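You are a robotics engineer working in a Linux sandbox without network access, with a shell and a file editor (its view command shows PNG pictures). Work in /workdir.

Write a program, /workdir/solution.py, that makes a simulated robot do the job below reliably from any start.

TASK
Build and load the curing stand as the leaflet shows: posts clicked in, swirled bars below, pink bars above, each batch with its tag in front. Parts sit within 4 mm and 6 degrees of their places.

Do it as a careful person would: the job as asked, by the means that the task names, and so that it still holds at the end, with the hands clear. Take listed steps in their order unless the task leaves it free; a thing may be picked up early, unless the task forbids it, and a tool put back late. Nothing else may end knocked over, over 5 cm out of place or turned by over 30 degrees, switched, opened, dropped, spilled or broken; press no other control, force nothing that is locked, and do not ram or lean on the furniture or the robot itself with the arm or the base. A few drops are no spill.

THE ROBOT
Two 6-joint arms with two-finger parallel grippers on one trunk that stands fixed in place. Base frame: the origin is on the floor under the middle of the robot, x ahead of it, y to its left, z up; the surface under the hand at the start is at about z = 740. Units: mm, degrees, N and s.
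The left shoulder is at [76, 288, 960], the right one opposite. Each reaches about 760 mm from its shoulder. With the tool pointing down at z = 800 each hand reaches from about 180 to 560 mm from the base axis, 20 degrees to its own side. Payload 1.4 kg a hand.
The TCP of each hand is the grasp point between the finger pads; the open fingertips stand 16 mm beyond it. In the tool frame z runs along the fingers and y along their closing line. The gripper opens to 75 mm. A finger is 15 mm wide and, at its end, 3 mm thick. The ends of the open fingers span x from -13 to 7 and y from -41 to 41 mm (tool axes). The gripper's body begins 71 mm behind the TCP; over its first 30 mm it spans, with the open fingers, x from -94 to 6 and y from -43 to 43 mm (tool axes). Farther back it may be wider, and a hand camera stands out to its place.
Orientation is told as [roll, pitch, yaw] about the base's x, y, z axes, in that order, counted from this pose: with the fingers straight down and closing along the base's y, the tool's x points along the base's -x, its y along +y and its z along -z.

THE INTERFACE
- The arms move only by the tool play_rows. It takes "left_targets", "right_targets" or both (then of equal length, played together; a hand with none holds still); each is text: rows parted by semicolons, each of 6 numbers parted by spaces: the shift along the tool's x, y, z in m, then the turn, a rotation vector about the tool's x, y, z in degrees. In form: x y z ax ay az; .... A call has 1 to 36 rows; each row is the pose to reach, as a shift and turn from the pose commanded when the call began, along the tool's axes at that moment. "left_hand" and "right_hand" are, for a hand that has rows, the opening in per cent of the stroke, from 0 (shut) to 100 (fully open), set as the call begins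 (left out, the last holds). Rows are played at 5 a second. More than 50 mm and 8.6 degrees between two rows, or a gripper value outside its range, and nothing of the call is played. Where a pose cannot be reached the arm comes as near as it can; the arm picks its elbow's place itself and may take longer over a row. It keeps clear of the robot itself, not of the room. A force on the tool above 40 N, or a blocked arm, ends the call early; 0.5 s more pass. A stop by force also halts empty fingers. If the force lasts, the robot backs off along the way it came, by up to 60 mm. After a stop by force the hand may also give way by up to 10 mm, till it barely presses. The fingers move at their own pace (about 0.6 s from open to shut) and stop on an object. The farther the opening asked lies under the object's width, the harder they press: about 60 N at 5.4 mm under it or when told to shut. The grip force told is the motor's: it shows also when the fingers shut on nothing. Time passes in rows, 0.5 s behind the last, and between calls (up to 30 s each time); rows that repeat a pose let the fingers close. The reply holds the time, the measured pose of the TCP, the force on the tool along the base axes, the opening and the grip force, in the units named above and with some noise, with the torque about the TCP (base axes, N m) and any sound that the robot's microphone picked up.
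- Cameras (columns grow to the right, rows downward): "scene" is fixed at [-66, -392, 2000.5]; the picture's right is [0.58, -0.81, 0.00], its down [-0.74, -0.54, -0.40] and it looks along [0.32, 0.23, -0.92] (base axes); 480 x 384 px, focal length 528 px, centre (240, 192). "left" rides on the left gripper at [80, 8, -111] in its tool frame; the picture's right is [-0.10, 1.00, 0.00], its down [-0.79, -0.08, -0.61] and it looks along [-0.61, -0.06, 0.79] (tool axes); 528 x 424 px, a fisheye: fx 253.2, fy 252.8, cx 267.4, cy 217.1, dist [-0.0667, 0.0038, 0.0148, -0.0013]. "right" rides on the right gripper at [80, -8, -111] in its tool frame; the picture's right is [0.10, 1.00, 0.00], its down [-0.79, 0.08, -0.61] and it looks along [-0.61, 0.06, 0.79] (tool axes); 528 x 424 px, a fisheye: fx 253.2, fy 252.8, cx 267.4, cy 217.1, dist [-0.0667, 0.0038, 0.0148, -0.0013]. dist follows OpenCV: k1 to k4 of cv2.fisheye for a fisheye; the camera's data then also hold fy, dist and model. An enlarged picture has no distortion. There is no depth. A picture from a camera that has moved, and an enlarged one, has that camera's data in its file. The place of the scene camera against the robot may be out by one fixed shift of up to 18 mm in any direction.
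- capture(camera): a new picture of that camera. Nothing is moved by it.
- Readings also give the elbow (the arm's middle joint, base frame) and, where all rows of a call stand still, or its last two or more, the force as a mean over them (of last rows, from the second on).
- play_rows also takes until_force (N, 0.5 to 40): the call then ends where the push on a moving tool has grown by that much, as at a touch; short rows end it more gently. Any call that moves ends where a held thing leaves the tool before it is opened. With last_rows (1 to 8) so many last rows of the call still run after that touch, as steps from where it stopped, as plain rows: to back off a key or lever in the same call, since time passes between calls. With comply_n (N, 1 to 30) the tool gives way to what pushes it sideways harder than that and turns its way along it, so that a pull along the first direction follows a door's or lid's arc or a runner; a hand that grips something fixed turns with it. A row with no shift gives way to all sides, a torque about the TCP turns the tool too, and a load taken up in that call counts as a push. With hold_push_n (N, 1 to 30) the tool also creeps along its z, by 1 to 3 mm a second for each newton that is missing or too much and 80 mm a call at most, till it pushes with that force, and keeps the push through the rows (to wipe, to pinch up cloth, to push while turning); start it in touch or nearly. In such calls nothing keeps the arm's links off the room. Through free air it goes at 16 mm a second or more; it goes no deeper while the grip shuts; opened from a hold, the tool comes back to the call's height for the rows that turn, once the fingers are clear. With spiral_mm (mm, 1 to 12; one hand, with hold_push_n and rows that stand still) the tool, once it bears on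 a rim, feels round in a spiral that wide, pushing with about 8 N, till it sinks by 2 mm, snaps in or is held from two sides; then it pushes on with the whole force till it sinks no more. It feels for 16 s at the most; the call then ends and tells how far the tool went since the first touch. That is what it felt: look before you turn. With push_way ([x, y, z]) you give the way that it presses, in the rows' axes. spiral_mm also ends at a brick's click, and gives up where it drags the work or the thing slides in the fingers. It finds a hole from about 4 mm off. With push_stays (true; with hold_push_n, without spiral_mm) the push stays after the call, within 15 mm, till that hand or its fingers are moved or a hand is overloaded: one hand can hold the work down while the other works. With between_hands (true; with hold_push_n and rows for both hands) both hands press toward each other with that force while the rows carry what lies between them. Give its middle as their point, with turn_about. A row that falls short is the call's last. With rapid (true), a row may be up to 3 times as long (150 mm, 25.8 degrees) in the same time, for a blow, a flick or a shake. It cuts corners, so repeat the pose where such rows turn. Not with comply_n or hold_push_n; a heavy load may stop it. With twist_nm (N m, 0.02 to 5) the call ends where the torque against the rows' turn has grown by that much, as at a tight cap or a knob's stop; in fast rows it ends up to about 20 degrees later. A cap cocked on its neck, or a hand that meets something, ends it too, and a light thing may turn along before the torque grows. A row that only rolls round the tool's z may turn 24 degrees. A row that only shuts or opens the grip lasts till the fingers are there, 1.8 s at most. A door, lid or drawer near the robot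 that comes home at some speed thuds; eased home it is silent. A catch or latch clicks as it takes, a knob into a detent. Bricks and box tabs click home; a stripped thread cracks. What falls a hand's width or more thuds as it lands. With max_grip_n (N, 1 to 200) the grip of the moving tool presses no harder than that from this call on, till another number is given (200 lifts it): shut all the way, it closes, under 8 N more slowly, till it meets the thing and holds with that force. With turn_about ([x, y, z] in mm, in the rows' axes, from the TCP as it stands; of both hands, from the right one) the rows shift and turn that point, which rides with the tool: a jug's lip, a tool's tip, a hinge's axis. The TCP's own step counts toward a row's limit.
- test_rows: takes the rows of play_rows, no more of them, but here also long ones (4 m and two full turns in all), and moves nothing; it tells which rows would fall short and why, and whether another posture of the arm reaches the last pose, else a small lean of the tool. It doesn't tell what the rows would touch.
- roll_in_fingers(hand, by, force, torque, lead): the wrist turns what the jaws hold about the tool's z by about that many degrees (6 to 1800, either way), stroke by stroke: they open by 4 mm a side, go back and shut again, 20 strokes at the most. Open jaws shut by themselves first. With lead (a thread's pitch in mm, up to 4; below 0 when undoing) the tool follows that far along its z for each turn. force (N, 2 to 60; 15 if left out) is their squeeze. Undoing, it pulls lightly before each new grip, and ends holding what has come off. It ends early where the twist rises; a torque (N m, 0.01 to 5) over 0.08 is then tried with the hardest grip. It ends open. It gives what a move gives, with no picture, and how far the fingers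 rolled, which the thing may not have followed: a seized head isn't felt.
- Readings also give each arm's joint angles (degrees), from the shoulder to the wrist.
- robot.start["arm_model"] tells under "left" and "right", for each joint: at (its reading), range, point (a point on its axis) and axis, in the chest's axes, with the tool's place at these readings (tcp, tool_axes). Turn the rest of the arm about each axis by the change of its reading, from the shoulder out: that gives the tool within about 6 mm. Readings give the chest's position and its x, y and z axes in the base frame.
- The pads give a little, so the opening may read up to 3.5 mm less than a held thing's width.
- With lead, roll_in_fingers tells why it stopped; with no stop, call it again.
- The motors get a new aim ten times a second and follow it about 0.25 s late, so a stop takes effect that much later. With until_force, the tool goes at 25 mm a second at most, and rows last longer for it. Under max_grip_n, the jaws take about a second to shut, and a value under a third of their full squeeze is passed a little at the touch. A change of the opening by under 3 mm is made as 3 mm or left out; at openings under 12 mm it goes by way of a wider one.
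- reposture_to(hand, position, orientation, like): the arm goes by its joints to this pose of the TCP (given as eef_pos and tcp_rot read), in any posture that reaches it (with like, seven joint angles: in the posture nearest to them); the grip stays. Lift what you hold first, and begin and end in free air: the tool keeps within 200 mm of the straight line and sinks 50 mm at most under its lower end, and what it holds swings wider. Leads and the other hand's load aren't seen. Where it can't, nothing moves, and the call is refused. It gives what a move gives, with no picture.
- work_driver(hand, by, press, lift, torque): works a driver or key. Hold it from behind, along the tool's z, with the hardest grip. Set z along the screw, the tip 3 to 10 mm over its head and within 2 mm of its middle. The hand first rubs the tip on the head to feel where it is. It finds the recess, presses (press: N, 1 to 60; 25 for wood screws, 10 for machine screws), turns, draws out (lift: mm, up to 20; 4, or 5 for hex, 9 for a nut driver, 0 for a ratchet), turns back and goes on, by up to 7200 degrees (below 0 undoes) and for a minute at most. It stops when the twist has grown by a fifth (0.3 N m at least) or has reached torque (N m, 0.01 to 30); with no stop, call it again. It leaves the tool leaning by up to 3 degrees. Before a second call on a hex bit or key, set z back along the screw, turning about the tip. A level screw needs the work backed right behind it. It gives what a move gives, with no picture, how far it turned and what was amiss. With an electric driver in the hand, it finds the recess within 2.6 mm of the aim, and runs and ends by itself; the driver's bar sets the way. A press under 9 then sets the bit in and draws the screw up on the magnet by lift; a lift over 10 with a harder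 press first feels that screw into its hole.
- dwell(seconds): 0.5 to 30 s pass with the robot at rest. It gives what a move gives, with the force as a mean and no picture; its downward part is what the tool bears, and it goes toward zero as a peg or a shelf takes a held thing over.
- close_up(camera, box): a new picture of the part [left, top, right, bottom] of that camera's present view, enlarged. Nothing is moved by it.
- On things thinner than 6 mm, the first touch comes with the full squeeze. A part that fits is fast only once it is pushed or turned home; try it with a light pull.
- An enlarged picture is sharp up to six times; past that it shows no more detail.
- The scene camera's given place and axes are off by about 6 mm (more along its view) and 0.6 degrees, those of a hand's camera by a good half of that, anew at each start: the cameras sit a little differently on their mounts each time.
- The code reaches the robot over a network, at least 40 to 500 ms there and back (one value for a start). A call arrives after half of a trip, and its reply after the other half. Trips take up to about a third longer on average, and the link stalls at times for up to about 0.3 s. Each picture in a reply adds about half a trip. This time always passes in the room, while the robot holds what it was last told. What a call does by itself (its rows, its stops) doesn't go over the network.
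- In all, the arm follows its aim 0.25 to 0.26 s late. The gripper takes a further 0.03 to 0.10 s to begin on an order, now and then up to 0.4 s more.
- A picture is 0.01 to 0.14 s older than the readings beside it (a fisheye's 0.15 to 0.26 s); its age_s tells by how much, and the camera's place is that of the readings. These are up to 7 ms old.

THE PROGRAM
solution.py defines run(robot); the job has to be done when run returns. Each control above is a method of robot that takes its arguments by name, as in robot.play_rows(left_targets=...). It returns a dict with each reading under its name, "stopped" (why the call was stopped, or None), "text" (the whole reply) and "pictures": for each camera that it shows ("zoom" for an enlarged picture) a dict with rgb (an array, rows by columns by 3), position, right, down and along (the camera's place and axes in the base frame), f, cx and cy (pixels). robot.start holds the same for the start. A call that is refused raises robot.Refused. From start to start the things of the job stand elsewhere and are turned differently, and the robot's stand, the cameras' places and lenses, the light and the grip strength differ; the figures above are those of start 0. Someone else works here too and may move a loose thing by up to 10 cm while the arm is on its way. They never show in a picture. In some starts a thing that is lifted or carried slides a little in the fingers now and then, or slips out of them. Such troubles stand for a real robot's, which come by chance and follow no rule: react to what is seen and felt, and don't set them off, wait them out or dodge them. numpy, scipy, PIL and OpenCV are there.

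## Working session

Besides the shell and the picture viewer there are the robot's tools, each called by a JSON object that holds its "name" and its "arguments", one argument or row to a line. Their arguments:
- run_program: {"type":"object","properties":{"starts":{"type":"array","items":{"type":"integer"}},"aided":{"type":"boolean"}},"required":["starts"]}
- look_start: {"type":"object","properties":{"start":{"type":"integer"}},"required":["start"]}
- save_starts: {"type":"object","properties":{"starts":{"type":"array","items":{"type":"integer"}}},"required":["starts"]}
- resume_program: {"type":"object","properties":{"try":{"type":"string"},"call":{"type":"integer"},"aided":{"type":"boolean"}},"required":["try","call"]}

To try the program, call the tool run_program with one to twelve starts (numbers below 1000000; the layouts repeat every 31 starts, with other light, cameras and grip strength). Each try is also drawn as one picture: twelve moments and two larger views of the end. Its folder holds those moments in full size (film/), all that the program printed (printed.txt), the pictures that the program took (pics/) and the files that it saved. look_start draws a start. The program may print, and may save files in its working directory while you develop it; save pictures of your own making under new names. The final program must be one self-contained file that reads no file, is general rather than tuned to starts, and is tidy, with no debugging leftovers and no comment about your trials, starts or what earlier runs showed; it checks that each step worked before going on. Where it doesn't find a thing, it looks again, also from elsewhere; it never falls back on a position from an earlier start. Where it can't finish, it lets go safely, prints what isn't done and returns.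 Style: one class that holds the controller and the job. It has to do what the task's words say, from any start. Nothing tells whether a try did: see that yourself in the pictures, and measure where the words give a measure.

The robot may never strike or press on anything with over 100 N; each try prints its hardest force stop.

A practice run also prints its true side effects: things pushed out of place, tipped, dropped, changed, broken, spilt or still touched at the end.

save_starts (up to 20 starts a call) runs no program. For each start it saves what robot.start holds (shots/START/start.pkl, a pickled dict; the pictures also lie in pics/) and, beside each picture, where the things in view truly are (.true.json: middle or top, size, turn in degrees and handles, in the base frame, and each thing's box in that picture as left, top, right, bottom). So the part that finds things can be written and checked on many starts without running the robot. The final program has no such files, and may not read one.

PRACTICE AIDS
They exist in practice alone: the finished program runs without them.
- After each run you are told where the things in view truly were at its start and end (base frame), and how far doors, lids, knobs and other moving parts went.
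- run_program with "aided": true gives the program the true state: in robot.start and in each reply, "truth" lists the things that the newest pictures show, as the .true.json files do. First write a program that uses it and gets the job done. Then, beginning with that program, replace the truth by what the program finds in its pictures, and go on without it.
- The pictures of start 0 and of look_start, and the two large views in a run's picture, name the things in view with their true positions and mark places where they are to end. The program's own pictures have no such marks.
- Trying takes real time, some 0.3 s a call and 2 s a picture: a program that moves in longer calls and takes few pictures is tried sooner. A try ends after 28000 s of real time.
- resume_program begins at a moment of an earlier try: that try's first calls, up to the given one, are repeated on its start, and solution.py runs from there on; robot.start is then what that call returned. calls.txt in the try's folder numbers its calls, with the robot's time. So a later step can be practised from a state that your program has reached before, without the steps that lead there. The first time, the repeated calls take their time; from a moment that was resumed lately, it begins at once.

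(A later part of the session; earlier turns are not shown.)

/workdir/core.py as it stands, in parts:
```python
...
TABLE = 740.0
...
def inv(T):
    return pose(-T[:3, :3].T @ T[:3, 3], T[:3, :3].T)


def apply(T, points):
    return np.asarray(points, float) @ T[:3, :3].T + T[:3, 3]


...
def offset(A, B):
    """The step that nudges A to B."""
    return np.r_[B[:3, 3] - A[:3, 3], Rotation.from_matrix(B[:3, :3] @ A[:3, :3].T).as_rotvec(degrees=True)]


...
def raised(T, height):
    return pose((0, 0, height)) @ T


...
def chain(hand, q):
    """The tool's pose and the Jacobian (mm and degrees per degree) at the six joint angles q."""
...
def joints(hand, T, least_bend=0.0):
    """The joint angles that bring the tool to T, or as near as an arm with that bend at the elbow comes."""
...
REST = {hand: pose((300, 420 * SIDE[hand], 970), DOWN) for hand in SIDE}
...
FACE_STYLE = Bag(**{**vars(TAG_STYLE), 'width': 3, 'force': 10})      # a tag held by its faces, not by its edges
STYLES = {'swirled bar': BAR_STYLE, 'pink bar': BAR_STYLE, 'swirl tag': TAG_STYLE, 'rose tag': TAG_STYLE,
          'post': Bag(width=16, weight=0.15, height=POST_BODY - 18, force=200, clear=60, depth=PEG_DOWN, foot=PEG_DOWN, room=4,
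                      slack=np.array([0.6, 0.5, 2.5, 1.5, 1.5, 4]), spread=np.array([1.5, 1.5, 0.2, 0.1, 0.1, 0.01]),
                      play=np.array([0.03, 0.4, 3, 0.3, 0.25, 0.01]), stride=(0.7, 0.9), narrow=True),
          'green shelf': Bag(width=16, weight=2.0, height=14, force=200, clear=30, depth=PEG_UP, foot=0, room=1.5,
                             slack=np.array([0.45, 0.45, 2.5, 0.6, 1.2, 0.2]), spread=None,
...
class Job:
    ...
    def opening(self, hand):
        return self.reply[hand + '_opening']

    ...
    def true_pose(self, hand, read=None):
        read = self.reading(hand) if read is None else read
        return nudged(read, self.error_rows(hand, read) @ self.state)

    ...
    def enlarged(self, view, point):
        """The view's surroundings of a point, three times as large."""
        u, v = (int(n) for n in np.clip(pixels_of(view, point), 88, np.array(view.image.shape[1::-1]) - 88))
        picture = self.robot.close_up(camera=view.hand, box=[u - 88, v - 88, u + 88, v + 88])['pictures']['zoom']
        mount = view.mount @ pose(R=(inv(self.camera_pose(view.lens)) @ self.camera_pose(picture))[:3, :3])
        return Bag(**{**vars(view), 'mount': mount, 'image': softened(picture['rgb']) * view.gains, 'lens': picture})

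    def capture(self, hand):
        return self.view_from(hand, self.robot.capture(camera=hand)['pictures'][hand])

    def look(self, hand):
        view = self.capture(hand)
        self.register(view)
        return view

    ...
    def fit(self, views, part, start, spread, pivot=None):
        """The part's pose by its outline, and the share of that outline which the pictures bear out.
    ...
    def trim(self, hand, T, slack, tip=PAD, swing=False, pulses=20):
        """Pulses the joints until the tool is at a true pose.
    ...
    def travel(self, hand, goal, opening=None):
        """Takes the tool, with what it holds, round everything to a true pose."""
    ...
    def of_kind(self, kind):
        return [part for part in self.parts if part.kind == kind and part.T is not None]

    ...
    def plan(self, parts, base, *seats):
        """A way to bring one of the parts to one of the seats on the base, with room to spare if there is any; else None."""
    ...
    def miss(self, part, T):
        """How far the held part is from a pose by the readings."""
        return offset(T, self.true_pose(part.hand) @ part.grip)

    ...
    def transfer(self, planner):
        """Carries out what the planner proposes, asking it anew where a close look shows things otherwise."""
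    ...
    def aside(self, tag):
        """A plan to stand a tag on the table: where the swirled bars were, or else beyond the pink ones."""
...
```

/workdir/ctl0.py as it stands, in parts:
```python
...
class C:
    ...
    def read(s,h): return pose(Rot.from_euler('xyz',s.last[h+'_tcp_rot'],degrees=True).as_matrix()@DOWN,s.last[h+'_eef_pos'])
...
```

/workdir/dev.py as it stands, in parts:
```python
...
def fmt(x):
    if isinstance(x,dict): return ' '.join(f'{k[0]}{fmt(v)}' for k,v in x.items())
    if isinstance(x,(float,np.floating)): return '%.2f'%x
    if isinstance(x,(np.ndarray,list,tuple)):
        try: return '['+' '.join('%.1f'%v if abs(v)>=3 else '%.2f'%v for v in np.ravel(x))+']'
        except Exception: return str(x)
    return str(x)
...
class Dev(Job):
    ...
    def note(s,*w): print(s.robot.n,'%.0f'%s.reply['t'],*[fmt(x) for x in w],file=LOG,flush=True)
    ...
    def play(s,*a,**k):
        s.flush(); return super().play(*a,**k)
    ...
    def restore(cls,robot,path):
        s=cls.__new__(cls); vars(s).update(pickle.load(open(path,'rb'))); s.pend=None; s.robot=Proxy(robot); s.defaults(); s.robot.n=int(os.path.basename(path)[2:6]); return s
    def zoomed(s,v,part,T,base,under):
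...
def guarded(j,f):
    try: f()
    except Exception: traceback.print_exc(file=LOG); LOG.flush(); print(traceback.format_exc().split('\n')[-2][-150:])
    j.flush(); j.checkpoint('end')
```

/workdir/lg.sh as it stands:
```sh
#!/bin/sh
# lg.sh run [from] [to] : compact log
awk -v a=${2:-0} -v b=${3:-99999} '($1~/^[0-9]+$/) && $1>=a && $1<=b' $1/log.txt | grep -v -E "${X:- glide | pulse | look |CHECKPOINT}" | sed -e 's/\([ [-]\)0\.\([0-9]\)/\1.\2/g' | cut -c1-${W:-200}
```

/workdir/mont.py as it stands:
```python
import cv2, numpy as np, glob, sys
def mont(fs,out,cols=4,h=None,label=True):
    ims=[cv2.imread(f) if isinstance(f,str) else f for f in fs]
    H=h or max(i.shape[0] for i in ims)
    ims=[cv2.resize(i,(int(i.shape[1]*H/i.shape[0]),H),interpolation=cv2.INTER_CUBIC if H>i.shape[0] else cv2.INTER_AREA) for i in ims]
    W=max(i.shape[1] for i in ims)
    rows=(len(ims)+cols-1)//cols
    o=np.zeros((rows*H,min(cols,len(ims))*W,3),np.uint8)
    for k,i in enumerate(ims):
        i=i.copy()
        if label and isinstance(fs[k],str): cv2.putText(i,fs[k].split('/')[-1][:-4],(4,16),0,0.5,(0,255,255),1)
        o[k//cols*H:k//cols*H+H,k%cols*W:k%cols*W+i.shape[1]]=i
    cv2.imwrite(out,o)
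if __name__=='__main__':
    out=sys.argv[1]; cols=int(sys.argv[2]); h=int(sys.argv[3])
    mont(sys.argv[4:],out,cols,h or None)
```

View /workdir/v/m.jpg

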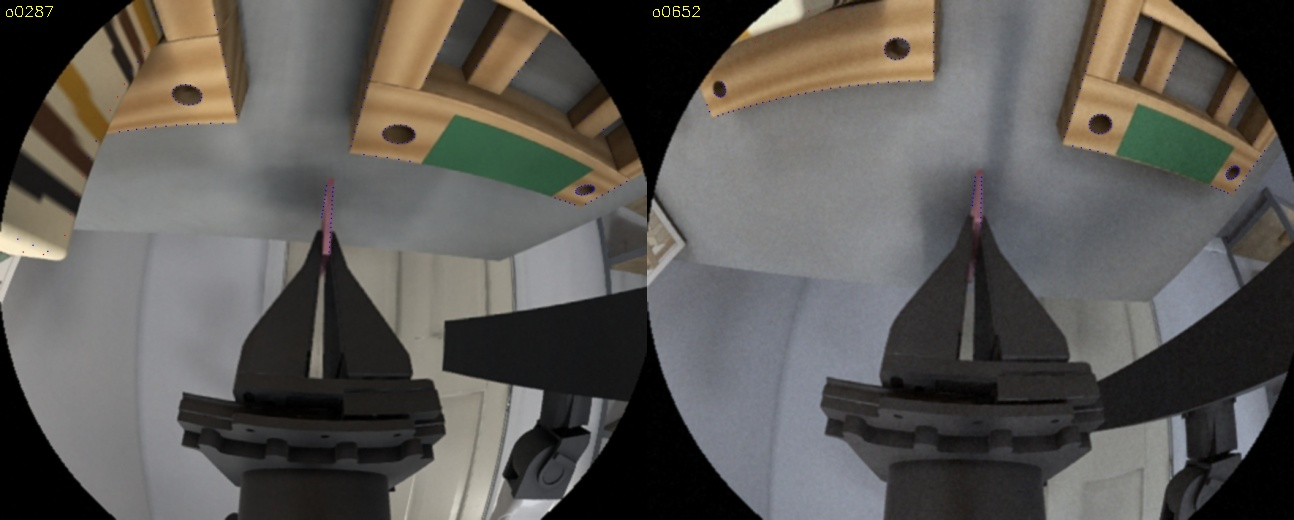

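```bash
cd /workdir && ls runs/036_start64/ck* runs/036_start67/ck* | grep rose && cat > exp4.py <<'EOF'
import sys; sys.path.insert(0,'/workdir')
from dev import *
class X(Dev):
    def tr(s,name,tag,zoom=False):
        T=s.true_pose(tag.hand)@tag.grip
        out=''
        if zoom:
            v=s.capture(tag.hand); c=s.enlarged(v,T[:3,3]); F,sup=s.fit([c],tag,T,(1,1,1,.5,2,.5),apply(T,(0,0,-18))); out=fmt(offset(np.eye(4),inv(T)@F))+' %.2f'%sup
            s.zoomed(c,tag,F,s.table,None)
        t=[x for x in (s.robot.truth or []) if 'tag' in x['name']]
        x=min(t,key=lambda x:np.linalg.norm(np.array(x['centre'])-T[:3,3]))
        s.note('TRUTH',name,x['centre'],'tilt',x['tilt'],x['foot_top_z'],'op',s.opening(tag.hand),s.miss(tag,s.table.T@s.task.seat),out)
    def go(s,tag,o):
        s.play(tag.hand,[s.aim[tag.hand]]*6,o,max_grip_n=10); s.tr('o%.1f'%o,tag,o==7)
    def stand(s,tag,seat):
        hand=tag.hand
        s.travel(hand, raised(s.table.T @ seat, 16) @ inv(tag.grip))
        for k,seq in enumerate(((7,4.3,7,0,7,4.3,7,0),(4.3,7,4.3,7,0),(7,0,7,0,7,4.3,7,0),(4.3,7,0),(4.3,7,0))):
            for height in (8, 1.5):
                s.look(hand)
                s.trim(hand, raised(s.table.T @ seat, height) @ inv(tag.grip), np.array([4, 4, 1.5, 0.7, 0.7, 3]), pulses=6)
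            s.tr('held %d'%k,tag,True)
            for o in seq: s.go(tag,o)
            T=s.true_pose(hand)@tag.grip; T[2,3]=TABLE+18; tag.grip=inv(s.true_pose(hand))@T
        raise KeyError
def run(robot):
    j=X.restore(robot,CK)
    tag=j.of_kind('rose tag')[0]; tag.style=FACE_STYLE
    def f():
        j.task=Bag(hand='right'); j.transfer(lambda: j.aside(tag))
    guarded(j,f)
EOF
python3 - <<'EOF'
s=open('/workdir/exp4.py').read()
s=s.replace("j=X.restore(robot,CK)","j=X.restore(robot,'/workdir/runs/036_start64/ck0266_rose_tag.pkl' if robot.start['t']<600 else '/workdir/runs/036_start67/ck0639_rose_tag.pkl')")
open('/workdir/solution.py','w').write(s)
EOF
```

```text
runs/036_start64/ck0266_rose_tag.pkl
runs/036_start67/ck0639_rose_tag.pkl
```

{"name": "resume_program", "arguments": {
  "try": "036_start64",
  "call": 266,
  "aided": true
}}

```text
start 64: the program ran to its end; ended at 529 s after 5 calls; force stops 0; side effects: cr rose tag is still touched; picture: runs/037_start64/film.png
truly, at the start (base frame, mm): bottom slatted shelf middle [415.0, -20.0, 748.0], turned -90.0 degrees; green-ended shelf middle [267.0, -7.0, 748.0], turned -90.0 degrees; swirled soap bar middle [199.0, 224.0, 770.0], turned -78.0 degrees; swirled soap bar middle [279.0, 245.0, 770.0], turned -85.0 degrees; swirled soap bar middle [339.0, 235.0, 770.0], turned -92.0 degrees; swirled soap bar middle [395.0, 262.0, 770.0], turned -81.0 degrees; swirled soap bar middle [450.0, 240.0, 770.0], turned -95.0 degrees; swirled soap bar middle [562.0, 241.0, 770.0], turned -77.0 degrees; batch tag middle [525.0, 100.0, 764.0], turned -87.0 degrees; rose clay soap bar middle [200.0, -275.0, 770.0], turned -95.0 degrees; rose clay soap bar middle [278.0, -255.0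, 770.0], turned -85.0 degrees; rose clay soap bar middle [338.0, -300.0, 770.0], turned -92.0 degrees; rose clay soap bar middle [397.0, -304.0, 770.0], turned -86.0 degrees; rose clay soap bar middle [450.0, -297.0, 770.0], turned -87.0 degrees; rose clay soap bar middle [519.0, -273.0, 770.0], turned -93.0 degrees; batch tag middle [537.0, -170.0, 764.0], turned -87.0 degrees
truly, at the end (base frame, mm): bottom slatted shelf middle [414.0, -20.0, 748.0], turned -90.0 degrees; green-ended shelf middle [267.0, -7.0, 748.0], turned -90.0 degrees; swirled soap bar middle [422.0, 102.0, 778.0], turned 0.0 degrees; swirled soap bar middle [422.0, -141.0, 778.0], turned 180.0 degrees; swirled soap bar middle [423.0, -91.0, 778.0], turned 1.0 degrees; swirled soap bar middle [422.0, -43.0, 778.0], turned 0.0 degrees; swirled soap bar middle [423.0, 5.0, 778.0], turned -180.0 degrees; swirled soap bar middle [421.0, 53.0, 778.0], turned 0.0 degrees; batch tag middle [357.0, -20.0, 763.0], turned -89.0 degrees; rose clay soap bar middle [200.0, -275.0, 770.0], turned -95.0 degrees; rose clay soap bar middle [278.0, -255.0, 770.0], turned -85.0 degrees; rose clay soap bar middle [338.0, -300.0, 770.0], turned -92.0 degrees; rose clay soap bar middle [397.0, -304.0, 770.0], turned -86.0 degrees; rose clay soap bar middle [450.0, -297.0, 770.0], turned -87.0 degrees; rose clay soap bar middle [519.0, -273.0, 770.0], turned -93.0 degrees; batch tag middle [538.0, -170.0, 764.0], turned -88.0 degrees
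core.Trouble: the rose tag is not where it was
```

```bash
cd /workdir && cut -c1-220 runs/037_start64/log.txt | head -12; ls runs/037_start64/*.jpg; python3 mont.py v/m.jpg 2 520 runs/037_start64/o027*.jpg runs/036_start68/o0264.jpg runs/036_start68/o0238.jpg runs/036_start68/o0259.jpg
```

```text
266 510 plan rose tag 20 right turn 0 0 tilt 40.00 lean 0 at [0.00 -8.0 13.0] open 19 spare 8
266 510 CHECKPOINT rose_tag
267 517 glide left [-0.61 0.75 -0.76 -0.45 0.02 0.29] q [23.3 8.4 97.1 72.6 1.15 -22.4] [-0.44 -0.19 -0.05 -0.06 0.35 0.04] [1.00 -1.00 1.00 1.00 -1.00 -1.00]
270 529 glide right [-7.6 0.81 -17.3 -0.14 2.05 0.42] q [4.2 51.4 70.3 52.5 42.4 90.6] [-0.20 -1.74 -0.71 0.14 -0.05 -0.44] [1.00 1.00 1.00 -1.00 1.00 1.00]
271 529 look right [516.4 -193.9 797.3] jump [1.34 -1.84 1.32 0.18 -0.25 -0.06] b1.00 g0.88 r1.00
271 529 follow rose tag 20 [0.38 0.02 -0.00 -0.02 0.42 0.16] 0.29
271 529 follow rose tag 20 [3.1 -1.74 -0.17 -0.04 2.52 -6.4] 0.56
Traceback (most recent call last):
  File "/workdir/dev.py", line 71, in guarded
    try: f()
         ~^^
  File "solution.py", line 30, in f
runs/037_start64/o0271.jpg
```

View /workdir/v/m.jpg

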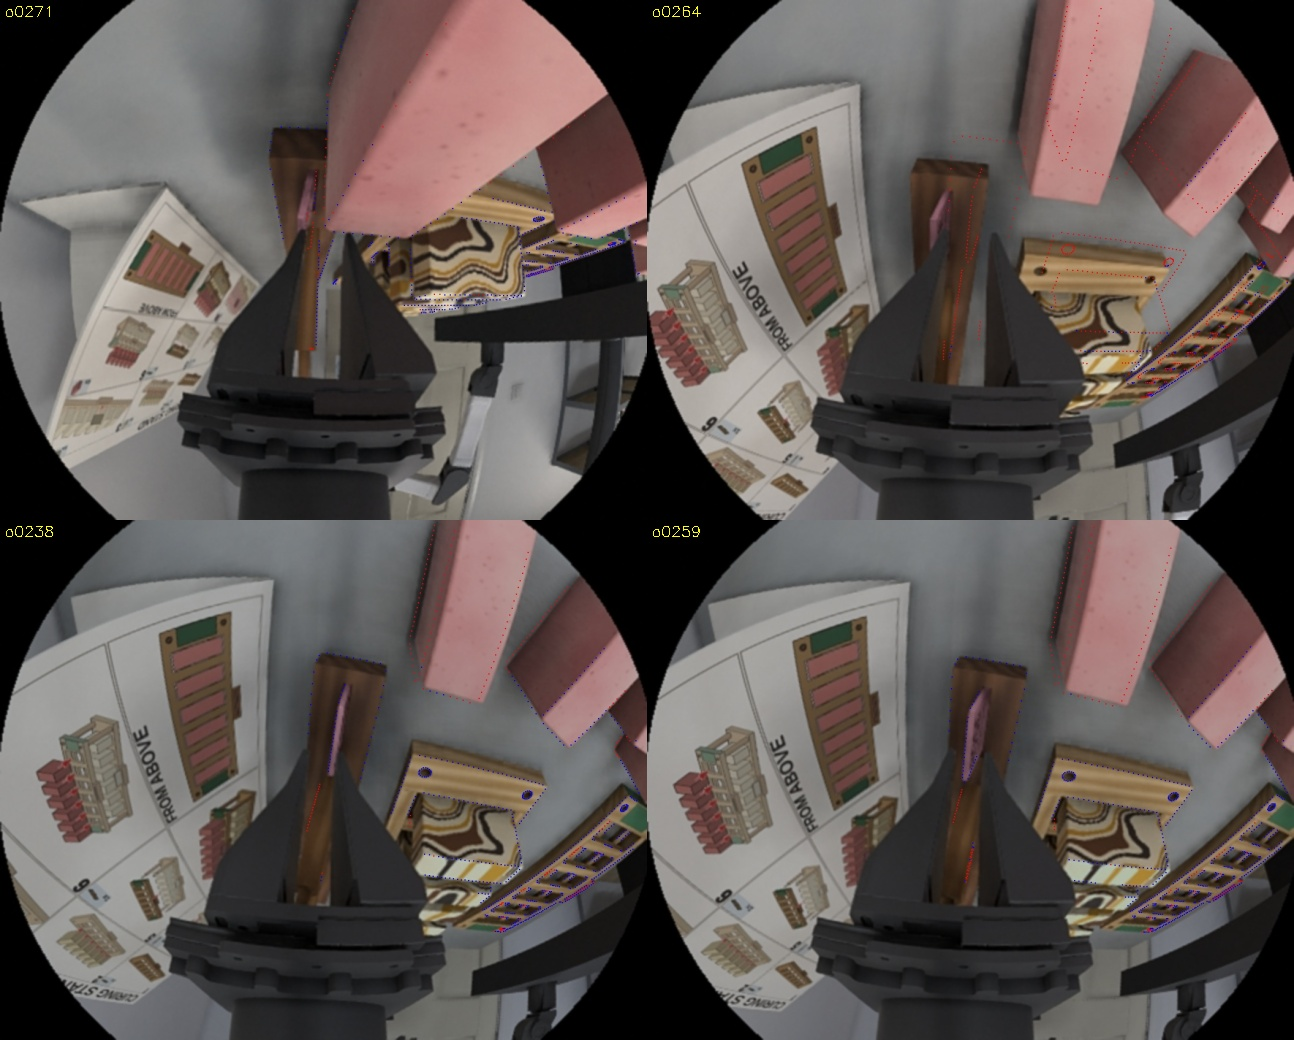

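```bash
cd /workdir && cat > arr.py <<'EOF'
import re,glob,sys,numpy as np
np.set_printoptions(precision=1,suppress=True,linewidth=200)
R=[];J=[]
for f in sorted(sum([glob.glob('runs/%s_*/log.txt'%r) for r in sys.argv[1:]],[])):
    L=[l for l in open(f) if len(l.split())>2]; kind='survey'
    for i,l in enumerate(L):
        w=l.split(); v=[np.array([float(x) for x in m.split()]) for m in re.findall(r'\[([-\d. ]+)\]',l)]
        if w[2]=='plan': kind=w[3][:4]+w[4][0]
        if w[2]=='glide' and i+1<len(L) and L[i+1].split()[2]=='look': R.append((f[5:16],w[0],kind,v[0],v[1],v[2],v[3]))
        if w[2]=='look' and kind!='survey': J.append((f[5:16],w[0],kind,v[1],' '.join(w[-3:])))
e=np.array([r[3] for r in R]); print(len(R),'z pct',np.percentile(e[:,2],[.3,1,5,50,95,99]),'xy',np.percentile(np.linalg.norm(e[:,:2],axis=1),[50,90,99,99.7]))
for r in R:
    if r[3][2]<-8 and r[2]!='survey': print(*r[:6],r[6].astype(int))
j=np.array([np.linalg.norm(r[3][:3]) for r in J]); print('jumps',len(j),np.percentile(j,[50,90,99,99.9]))
for r in J:
    if np.linalg.norm(r[3][:3])>8: print(*r)
EOF
python3 arr.py 033 034 035 036; X="CHECKPOINT| pulse " W=170 sh lg.sh runs/036_start68 259 284
```

```text
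1337 z pct [-17.3 -11.3  -3.6  -0.5   2.1   5. ] xy [1.6 3.2 5.9 8.6]
033_start36 459 post5 [ -0.7   1.9 -11.6  -0.4   1.3   0.1] [27.5 39.4 74.  34.7  1.4  0.1] [-0.2 -1.8  0.9 -0.3 -0.1  0.2] [ 1  1  1 -1  1 -1]
033_start36 788 roset [ -6.4  -6.  -25.8  -3.    1.1   0.5] [66.4 50.5 70.  39.   2.2  1.9] [-0.5 -3.3  0.4 -0.2  0.2 -0. ] [ 1  1  1 -1  1  1]
033_start36 839 roset [ -5.   -1.5 -13.6  -1.7   0.5   0.7] [66.4 50.6 69.9 38.9  2.5  4.2] [-0.5 -1.9  0.6 -0.4  0.1 -0.3] [ 1  1  1 -1  1  1]
033_start36 862 roset [ -4.7  -2.4 -15.3  -2.    0.7   0.5] [66.4 50.4 70.3 38.4  2.4  3.8] [-0.4 -2.4  0.9 -0.8  0.  -0.1] [ 1  1  1 -1  1  1]
033_start36 883 roset [ -4.5  -4.2 -18.8  -2.1   0.8   0.4] [66.4 51.3 68.5 40.   2.5  4.7] [-0.4 -2.3  0.3 -0.2  0.2 -0.1] [ 1  1  1 -1  1  1]
033_start40 797 swirb [ -8.5  -1.4 -10.1  -0.2   2.   -0. ] [  9.2  22.5 112.6  13.5  -4.6  -5.9] [ 0.  -0.8 -0.8 -0.4 -0.  -0. ] [ 0 -1 -1  1  0  0]
033_start40 1200 swirb [ -4.9  -3.1 -12.9  -0.3   4.8  -0.1] [ 4.8 18.6 82.5 77.7  0.4 -8.7] [ 0.5 -3.4  0.8 -2.2  0.  -0.3] [-1  1 -1  1  1  1]
033_start63 277 post6 [ -5.3  -0.2 -30.    1.4   3.3  -0. ] [-19.6  54.1  45.6  54.2  -2.8   0.3] [ 0.3 -3.7  1.1 -0.9 -0.3 -0.2] [-1  1  1 -1  1  1]
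033_start63 329 post3 [ -2.2   1.3 -15.2  -0.4   1.8   0.5] [26.9 55.8 45.1 47.2 -1.2 -2. ] [-0.  -2.3  1.4 -0.9 -0.6 -0.1] [ 1  1  1 -1  1 -1]
033_start63 544 pinkb [ -6.    4.9 -25.7   2.4   1.   -0.6] [-63.5  58.   57.3  26.2 -18.1 -44.6] [ 0.4 -2.3 -0.1 -0.2 -0.2  0.3] [-1  1  1 -1 -1 -1]
034_start40 169 swirb [ -5.3  -0.1 -14.5   0.6   1.5  -0.2] [-27.2  52.5  62.6  70.5  25.8 104.4] [ 0.3 -1.5 -0.6  0.5  0.1 -0. ] [-1  1  1 -1  1  1]
034_start40 243 swirb [ -1.9   4.4 -16.7   0.3   1.4   0.5] [-13.5  60.2  47.2  59.  -19.3 -78.9] [-0.3 -1.6 -0.5  0.8 -0.  -0.1] [ 1  1  1 -1 -1 -1]
035_start36 174 swirb [-1.4  0.6 -9.1  0.2  0.9 -0.2] [-18.2  59.2  48.8  67.3  -9.8 -66.5] [-0.  -1.1 -0.1  0.2  0.1  0.2] [ 1  1  1 -1 -1 -1]
035_start37 165 swirb [ -2.5  -0.  -14.2  -0.4   1.5  -0.1] [  0.5  58.7  49.4  71.1 -10.2 -97.9] [-0.1 -2.   0.7 -0.3  0.4  0.4] [ 1  1  1 -1 -1 -1]
035_start37 256 roset [-3.  -2.3 -9.2 -0.2  0.6  0.5] [ 21.4  64.6  42.3  54.5   0.5 -22.6] [ 0.2  0.  -2.   1.3 -0.2 -0.6] [-1  1  1 -1  1  1]
036_start64 270 roset [ -5.7   1.  -17.3  -0.1   1.7   0.4] [ 4.2 51.4 70.3 52.5 42.4 90.6] [-0.1 -1.9 -0.4  0.3 -0.1 -0.3] [ 1  1  1 -1  1  1]
036_start67 649 roset [ -4.   -4.2 -10.8  -2.3   0.8  -0.4] [59.6 59.2 57.5 43.8 10.8 29.4] [-0.3 -2.1  1.9 -2.1  0.6  0.4] [ 1  1  1 -1 -1 -1]
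jumps 2292 [1.  3.  5.6 8.5]
033_start36 26 swirb [ 5.4 -4.  -5.1 -0.8 -0.2 -0.2] -0.22 -0.21] s0.93
033_start40 1201 swirb [-15.7  -8.6  -3.    0.4  -0.6  -5.6] -5.6] g1.00 r0.99
036_start68 270 roset [-9.  -1.2 -5.  -0.2  0.4 -0. ] b1.00 g0.88 r0.98
036_start68 353 post3 [-5.6 -5.6 -3.2  0.8  1.  -1.1] -1.09] b1.00 r0.85
259 419 look right [555.6 -103.4 816.4] jump [.18 1.69 1.55 .10 -.08 -.21] b1.00 g0.87 r1.00
259 419 follow rose tag 20 [2.38 1.15 .05 -.13 5.3 .25] .95
259 419 plan rose tag 20 right turn 0 0 tilt 10.00 lean -12 at [.00 -8.0 13.0] open 23 spare 4
260 423 glide right [1.10 -.75 -.09 .01 .06 -.02] q [23.7 66.3 38.5 62.4 6.5 65.8] [.14 -.53 1.07 -.62 -.09 -.14] [-1.00 1.00 -1.00 1.00 1.00 1.00]
261 423 look right [562.5 -103.0 815.8] jump [.76 .24 -.47 .14 -.49 -.06] b1.00 g0.88 r1.00
261 423 follow rose tag 20 [-.58 .10 .06 -.06 2.26 -.07] .98
261 423 plan rose tag 20 right turn 0 0 tilt 10.00 lean -12 at [.00 -8.0 13.0] open 19 spare 2
263 430 glide right [.28 -.72 -.80 .08 .42 -.16] q [23.4 72.5 25.9 71.3 7.4 65.9] [.15 -2.01 4.0 -2.37 -.17 .10] [-1.00 1.00 -1.00 1.00 1.00 .00]
264 430 look right [560.3 -103.4 817.0] jump [-.85 -.08 1.38 -.32 .56 -.41] g0.53
264 430 follow rose tag 20 [-.02 .00 .00 .00 .00 .01] .00
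264 430 follow rose tag 20 [-.17 .02 .02 .01 .02 .07] .00
264 430 TROUBLE the rose tag is not where it was
265 432 glide right [-.94 .44 7.9 1.02 -2.79 .12] q [23.3 73.0 13.8 83.2 7.7 65.9] [-.11 4.8 -7.6 5.7 .17 -.04] [.00 -1.00 -1.00 1.00 .00 .00]
266 437 glide right [-2.55 .03 -2.78 -.59 .03 -.10] q [34.7 29.6 74.8 42.3 .42 -1.75] [-.31 .16 -.68 .14 .52 .05] [1.00 -1.00 1.00 -1.00 -1.00 -1.00]
267 437 look right [455.6 -24.2 949.9] jump [1.22 -1.09 -.15 .17 -.28 .63] b0.99 g1.00 r1.00
267 437 plan rose tag 20 right turn 0 0 tilt 10.00 lean -12 at [.00 -8.0 13.0] open 19 spare 2
269 447 glide right [2.16 .17 -1.01 .02 .14 -.06] q [23.5 71.2 28.6 69.5 7.4 65.5] [.05 -2.19 4.2 -2.11 -.11 -.02] [-1.00 1.00 -1.00 -1.00 1.00 1.00]
270 447 look right [553.6 -104.2 810.4] jump [-9.0 -1.18 -5.0 -.17 .38 -.04] b1.00 g0.88 r0.98
270 447 follow rose tag 20 [-.02 -.39 -.01 .04 .77 .46] .98
270 447 plan rose tag 20 right turn 0 0 tilt 20.00 lean -15 at [.00 -8.0 13.0] open 19 spare 4
271 452 glide right [.33 -1.11 .35 -.04 -.23 -.06] q [20.5 63.6 43.1 57.3 16.7 68.7] [.12 .50 -.90 .58 .11 -.01] [-1.00 -1.00 1.00 -1.00 1.00 1.00]
272 452 look right [565.3 -102.4 814.3] jump [2.56 .37 -1.14 .36 -.99 .36] g0.46
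272 452 follow rose tag 20 [.00 .00 .00 -.00 .00 -.00] .00
272 452 follow rose tag 20 [.00 .00 .00 .00 -.00 .00] .00
272 452 TROUBLE the rose tag is not where it was
273 454 glide right [-.51 1.46 -.31 .04 -.02 .14] q [20.4 64.0 30.7 69.2 16.6 68.8] [-.16 -.10 .13 -.01 -.01 -.04] [.00 1.00 -1.00 1.00 .00 .00]
274 460 glide right [-1.45 1.30 -1.26 -.33 .11 .07] q [34.7 31.9 70.0 45.8 .28 -2.52] [-.24 -.12 -.02 -.17 .18 -.02] [1.00 -1.00 1.00 -1.00 -1.00 -1.00]
275 460 look right [461.7 -18.0 955.7] jump [4.1 .88 4.2 -.11 .66 -.05] b1.00 g1.00 r1.00
275 460 plan rose tag 20 right turn 0 0 tilt 10.00 lean -15 at [.00 -8.0 13.0] open 23 spare 2
277 470 glide right [-2.36 -.55 -2.10 -.03 .86 .06] q [23.9 68.2 34.3 64.6 6.5 65.8] [.07 -.59 .77 -.98 -.27 .00] [-1.00 1.00 1.00 -1.00 1.00 1.00]
278 470 look right [561.2 -99.2 815.8] jump [.79 1.93 1.46 -.05 -.24 -.30] b1.00 g0.88 r1.00
278 470 follow rose tag 20 [-.29 -.21 .04 -.05 .32 -.28] .98
281 474 trim right 1.1y 2.0x* 1.0x .9x [-1.37 .15 -1.34 -.11 .11 .10] st [.14 -.02 -.10 .04 -.18 -.05]
282 475 glide right [4.4 2.70 3.2 1.18 -.67 .11] q [23.6 69.4 39.9 58.2 6.8 66.0] [.22 -.05 .84 .36 -.90 -.08] [-1.00 1.00 1.00 -1.00 .00 .00]
```

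```bash
cd /workdir && for x in "033_start63 276 281" "033_start63 543 548" "036_start64 266 275" "033_start36 786 792"; do set -- $x; echo == $x; X="CHECKPOINT|follow|grip" W=200 sh lg.sh runs/$1 $2 $3 | cut -c1-175; awk -v a=$(($2-1)) -v b=$(($2+4)) '$1>=a && $1<=b' runs/$1/calls.txt | tr '\n' ';'; echo; done
```

```text
== 033_start63 276 281
277 551 glide left [-5.3 -.19 -30.0 1.44 3.3 -.04] q [-19.6 54.1 45.6 54.2 -2.82 .34] [.28 -3.7 1.12 -.90 -.32 -.16] [-1.00 1.00 1.00 -1.00 1.00 1.00]
278 551 look left [555.0 117.4 860.3] jump [-.79 1.50 1.50 -.15 -.02 .46] b1.00 r1.00
278 551 plan post 6 left turn -21.52 -13.07 tilt 22.00 lean 0 at [.00 .00 68.0] open 32 spare 8
279 555 glide left [-1.06 3.1 4.2 .04 -.07 -.05] q [-19.8 55.5 43.2 55.2 -2.86 .00] [-.22 .84 -.59 -.20 .14 .30] [1.00 -1.00 1.00 -1.00 -1.00 -1.00]
280 555 look left [560.6 116.0 890.7] jump [-1.31 -1.61 -1.31 .08 .25 -.18] b1.00 r1.00
281 557   pulse [.00 .50 -.22 -.51 .00 .23] [.00 -.40 .60 -1.10 .10 .20]
275 542.8 s play_rows;276 545.5 s play_rows;277 551.1 s play_rows;278 551.5 s capture;279 554.6 s play_rows;280 555.0 s capture;
== 033_start63 543 548
544 1046 glide left [-6.0 4.9 -25.7 2.43 .97 -.55] q [-63.5 58.0 57.3 26.2 -18.1 -44.6] [.40 -2.33 -.10 -.24 -.16 .33] [-1.00 1.00 1.00 -1.00 -1.00 -1.00]
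545 1046 look left [307.3 -238.8 799.6] jump [1.81 2.31 -2.61 .53 .15 .36] p0.90
545 1046 plan pink bar 17 left turn 180 0 tilt 35.00 lean 14 at [.00 .00 13.0] open 48 spare 8
546 1050 glide left [1.12 2.74 3.6 -.00 -.04 .32] q [-64.1 57.7 57.2 25.9 -18.0 -43.9] [-.16 .88 -.82 .02 -.18 -.10] [-1.00 -1.00 1.00 -1.00 .00 1.00]
547 1050 look left [310.3 -245.9 832.1] jump [.60 -.48 -.05 .07 -.29 .00] p0.86
548 1052   pulse [.00 .57 -.22 -.30 -.46 .00] [.20 -.10 .20 -.30 -.40 .00]
542 1036.0 s capture;543 1045.0 s play_rows;544 1046.4 s play_rows;545 1046.9 s capture;546 1050.2 s play_rows;547 1050.5 s capture;
== 036_start64 266 275
266 510 look left [337.5 -24.8 810.4] jump [-.49 .36 -.84 -.02 .05 .03] b0.92 g1.00
266 510 result swirl tag [.40 .51 .32 -.18 .20 .34] 1.00
266 510 plan rose tag 20 right turn 0 0 tilt 40.00 lean 0 at [.00 -8.0 13.0] open 19 spare 8
267 518 glide left [-.61 .45 -1.46 -.35 .02 .40] q [23.3 8.4 97.1 72.6 1.15 -22.4] [-.34 .01 -.25 .24 .25 -.06] [1.00 -1.00 1.00 1.00 -1.00 -1.00]
270 529 glide right [-5.7 1.01 -17.3 -.08 1.68 .38] q [4.2 51.4 70.3 52.5 42.4 90.6] [-.10 -1.94 -.41 .34 -.05 -.34] [1.00 1.00 1.00 -1.00 1.00 1.00]
271 529 look right [517.3 -193.1 796.8] jump [.34 -1.20 .98 .20 -.23 -.10] b1.00 g0.88
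271 529 plan rose tag 20 right turn 0 0 tilt 40.00 lean 0 at [.00 -8.0 13.0] open 19 spare 8
272 532 glide right [-.32 -.35 2.29 -.28 .23 -.04] q [4.4 50.9 71.4 50.3 42.2 87.2] [-.06 .08 .48 -.80 .26 .14] [1.00 -1.00 1.00 -1.00 -1.00 -1.00]
273 532 look right [525.5 -193.6 814.7] jump [1.13 -.66 -.20 .05 -.07 -.15] b1.00 g0.92 r1.00
273 532 trim right .9w [.49 -1.31 1.69 -.33 .73 1.59] st [.21 .09 -.01 .10 .02 .02]
274 535 glide right [-.38 2.05 2.90 .07 -.06 .19] q [4.6 52.5 76.6 41.2 41.9 84.8] [-.27 .39 -.06 -.16 .00 .12] [1.00 1.00 1.00 -1.00 .00 -1.00]
275 536   pulse [-.22 .34 .00 -.23 .00 .00] [-.20 -.20 .00 -.70 .00 -.10]
265 509.5 s play_rows;266 509.9 s capture;267 517.6 s play_rows;268 519.4 s play_rows;269 527.5 s play_rows;270 528.7 s play_rows;
== 033_start36 786 792
786 1410 look right [334.2 -146.7 986.3] jump [1.35 -.15 .51 -.00 -.07 -.13] b0.66 g0.84
786 1410 refound rose tag .67 [4.4 .01 -.02 -5.1 2.05 -.90]
786 1410 plan rose tag 20 right turn 0 0 tilt 20.00 lean 0 at [.00 .00 13.0] open 66 spare 8
788 1423 glide right [-6.4 -6.0 -25.8 -2.96 1.10 .46] q [66.4 50.5 70.0 39.0 2.16 1.89] [-.49 -3.3 .43 -.25 .16 -.01] [1.00 1.00 1.00 -1.00 1.00 1.00]
789 1423 look right [256.0 141.5 783.6] jump [-.45 -3.1 -.80 .18 .47 -.25] b0.51
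789 1423 plan rose tag 20 right turn 0 0 tilt 20.00 lean 0 at [.00 .00 13.0] open 66 spare 8
790 1426 glide right [.20 -1.71 6.8 -.07 -.22 -.40] q [67.1 42.0 87.8 19.7 1.91 1.76] [.02 1.00 -.09 -.85 .41 .26] [1.00 -1.00 1.00 -1.00 -1.00 -1.00]
791 1426 look right [256.9 147.0 815.0] jump [.11 .72 .52 -.01 -.08 .09] 
792 1428   pulse [.00 -.08 .98 -1.50 .22 .14] [-.20 -.80 1.60 -2.20 .30 .10]
785 1410.5 s play_rows;786 1410.6 s capture;787 1416.1 s play_rows;788 1423.0 s play_rows;789 1423.1 s capture;790 1426.3 s play_rows;
```

```bash
cd /workdir && ls runs/033_start63/ck02[67]* runs/033_start63/ck054* runs/033_start36/ck078* && cat > rows.py <<'EOF'
import sys; sys.path.insert(0,'/workdir')
import os; os.chdir('/tmp')
from dev import *
class Fake:
    Refused=KeyError; start=None
def show(path,ho):
    j=Dev.restore(Fake(),path); plan=j.task; hand=plan.hand
    for p in j.parts: p.style=STYLES.get(p.kind)
    def play(h,aims,opening=None,**k):
        if h==hand:
            Q=np.array([joints(h,a) for a in aims]); print(len(aims),'rows')
            for q,a in list(zip(Q,aims))[-ho:]: print(q.round(1),a[:3,3].round())
            raise KeyError
        j.reply[h+'_eef_pos']=REST[h][:3,3]; return True
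    j.play=play; j.correct_aim=lambda *a:0
    try: j.travel(hand,raised(plan.part.T@plan.taking,plan.part.style.clear))
    except KeyError: pass
for p in sys.argv[1:]: show('/workdir/runs/'+p,14)
EOF
python3 rows.py 036_start64/ck0266_rose_tag.pkl $(cd runs; ls 033_start63/ck027[0-6]*post* | tail -1)
```

```text
runs/033_start36/ck0786_rose_tag.pkl
runs/033_start63/ck0274_post.pkl
runs/033_start63/ck0542_pink_bar.pkl
37 rows
[ 4.2 50.9 37.1 86.5 42.5 90.2] [ 542. -185.  970.]
[ 4.5 51.4 36.4 86.7 43.  91. ] [ 543. -180.  970.]
[ 4.6 51.5 36.2 86.8 43.1 91.2] [ 544. -179.  970.]
[ 4.6 51.5 36.2 86.8 43.1 91.2] [ 544. -179.  970.]
[ 4.6 51.6 39.1 84.1 43.1 91.2] [ 546. -179.  957.]
[ 4.6 51.7 42.1 81.  43.1 91.2] [ 549. -178.  942.]
[ 4.6 51.9 46.6 76.5 43.1 91.2] [ 551. -178.  922.]
[ 4.6 52.1 51.8 71.3 43.1 91.2] [ 552. -178.  897.]
[ 4.6 52.3 57.3 65.7 43.1 91.2] [ 551. -178.  871.]
[ 4.6 52.5 62.6 60.4 43.1 91.2] [ 547. -179.  846.]
[ 4.6 52.7 67.  56.  43.1 91.2] [ 542. -179.  826.]
[ 4.6 52.8 70.  52.9 43.1 91.2] [ 538. -179.  813.]
[ 4.6 52.8 71.2 51.8 43.1 91.2] [ 536. -179.  807.]
[ 4.6 52.8 71.2 51.8 43.1 91.2] [ 536. -179.  807.]
23 rows
[-6.3 39.9 51.6 69.5 -2.3 -6.4] [530. 246. 975.]
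[-10.   43.6  46.1  69.3  -2.2  -4.4] [544. 212. 972.]
[-13.3  47.   41.1  69.2  -2.2  -2.6] [554. 179. 969.]
[-16.1  49.9  36.9  69.   -2.2  -1.1] [560. 151. 967.]
[-18.2  52.1  33.7  68.9  -2.2   0. ] [563. 128. 964.]
[-19.6  53.5  31.6  68.8  -2.1   0.8] [564. 113. 963.]
[-20.1  54.   30.9  68.8  -2.1   1. ] [564. 108. 962.]
[-20.1  54.   30.9  68.8  -2.1   1. ] [564. 108. 962.]
[-20.1  54.1  34.1  67.2  -2.1   1. ] [562. 109. 945.]
[-20.1  54.5  37.5  63.4  -2.1   1. ] [566. 107. 927.]
[-20.1  55.   41.6  58.8  -2.1   1. ] [571. 106. 906.]
[-20.1  55.4  45.1  55.   -2.1   1. ] [573. 105. 887.]
[-20.1  55.6  46.5  53.4  -2.1   1. ] [574. 105. 880.]
[-20.1  55.6  46.5  53.4  -2.1   1. ] [574. 105. 880.]
```

```bash
cd /workdir && cat >> desc.py <<'EOF'
n=[]
for r in R:
    if r[6]<5:
        T,J=chain('right',r[11]); n.append((r[10]-T[:3,1]@J[:3,1:4]@r[8][1:4],r[4],r[10],r[11][2],r[11][1]))
n=np.array(n); print('new',n[:,0].std(),np.percentile(abs(n[:,0]),[50,90,95,99,100]),'old',n[:,1].std(),np.percentile(abs(n[:,1]),[50,90,95,99,100]),'j24 only',(n[:,0]-n[:,2]).std(),np.percentile(abs(n[:,0]-n[:,2]),[50,90,95,99,100]))
EOF
python3 desc.py 033 034 035 036 | tail -1
```

```text
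new 1.2293406468209798 [0.8  1.92 2.42 3.62 5.06] old 1.3955310804749383 [0.78 2.21 2.8  4.39 6.24] j24 only 1.0345422800992299 [0.45 1.52 2.17 4.03 5.35]
```

```bash
cd /workdir && cat >> desc.py <<'EOF'
from collections import Counter
print(Counter((r[2],r[3]) for r in R))
for r,x in zip([r for r in R if r[6]<5],n):
    if abs(x[0])>2.8: print(r[0],r[1],r[2],r[3],x,r[7][1:4],r[8][1:4])
EOF
python3 desc.py 033 034 035 036 | tail -12
```

```text
J6 0.15 0.3 65 mean -0.09 sd 0.19 min -0.53 max 0.22
J6 0.3 0.6 42 mean -0.09 sd 0.27 min -0.70 max 0.38
J6 0.6 2 22 mean -0.14 sd 0.33 min -0.88 max 0.44
new 1.2293406468209798 [0.8  1.92 2.42 3.62 5.06] old 1.3955310804749383 [0.78 2.21 2.8  4.39 6.24] j24 only 1.0345422800992299 [0.45 1.52 2.17 4.03 5.35]
Counter({('swirb', 44.0): 125, ('pinkb', 44.0): 32, ('post', 32.0): 28, ('roset', 66.0): 16, ('swirt', 63.0): 15, ('roset', 63.0): 11, ('grees', 32.0): 7, ('swirb', 41.0): 6, ('roset', 19.0): 4, ('pinkb', 48.0): 3, ('swirb', 38.0): 3, ('swirb', 48.0): 2, ('swirt', 60.0): 2, ('roset', 60.0): 2, ('swirt', 58.0): 1, ('roset', 13.0): 1, ('roset', 23.0): 1, ('pinkb', 41.0): 1})
033_start35 69 swirb 48.0 [ -3.07  -2.16  -0.99 144.2    9.9 ] [  7.3    4.17 -11.77] [-0.42  0.93 -0.72]
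033_start39 381 roset 63.0 [-3.19 -3.51 -0.51 70.6  54.2 ] [ 3.76  0.87 -4.08] [-0.08 -0.54 -0.22]
035_start35 174 swirb 44.0 [ -5.06  -4.33  -0.21 150.8    4.7 ] [  8.76   4.56 -13.42] [-0.97  0.97  0.1 ]
035_start37 78 swirb 44.0 [ -2.81  -2.65  -0.01 134.1   15.6 ] [  6.69   4.21 -11.05] [ 0.31 -0.54  0.07]
035_start39 267 roset 63.0 [-3.51 -2.64 -1.35 70.3  54.4 ] [ 4.02  0.37 -3.9 ] [-0.3  -0.15 -0.35]
036_start68 282 roset 23.0 [-3.8  -4.81  1.56 39.9  69.4 ] [ 1.41  4.77 -6.48] [-0.05  0.84  0.36]
036_start68 654 pinkb 41.0 [  3.74   4.46  -0.73 148.7    8.6 ] [  9.     4.25 -13.49] [-0.27 -0.27 -0.48]
```

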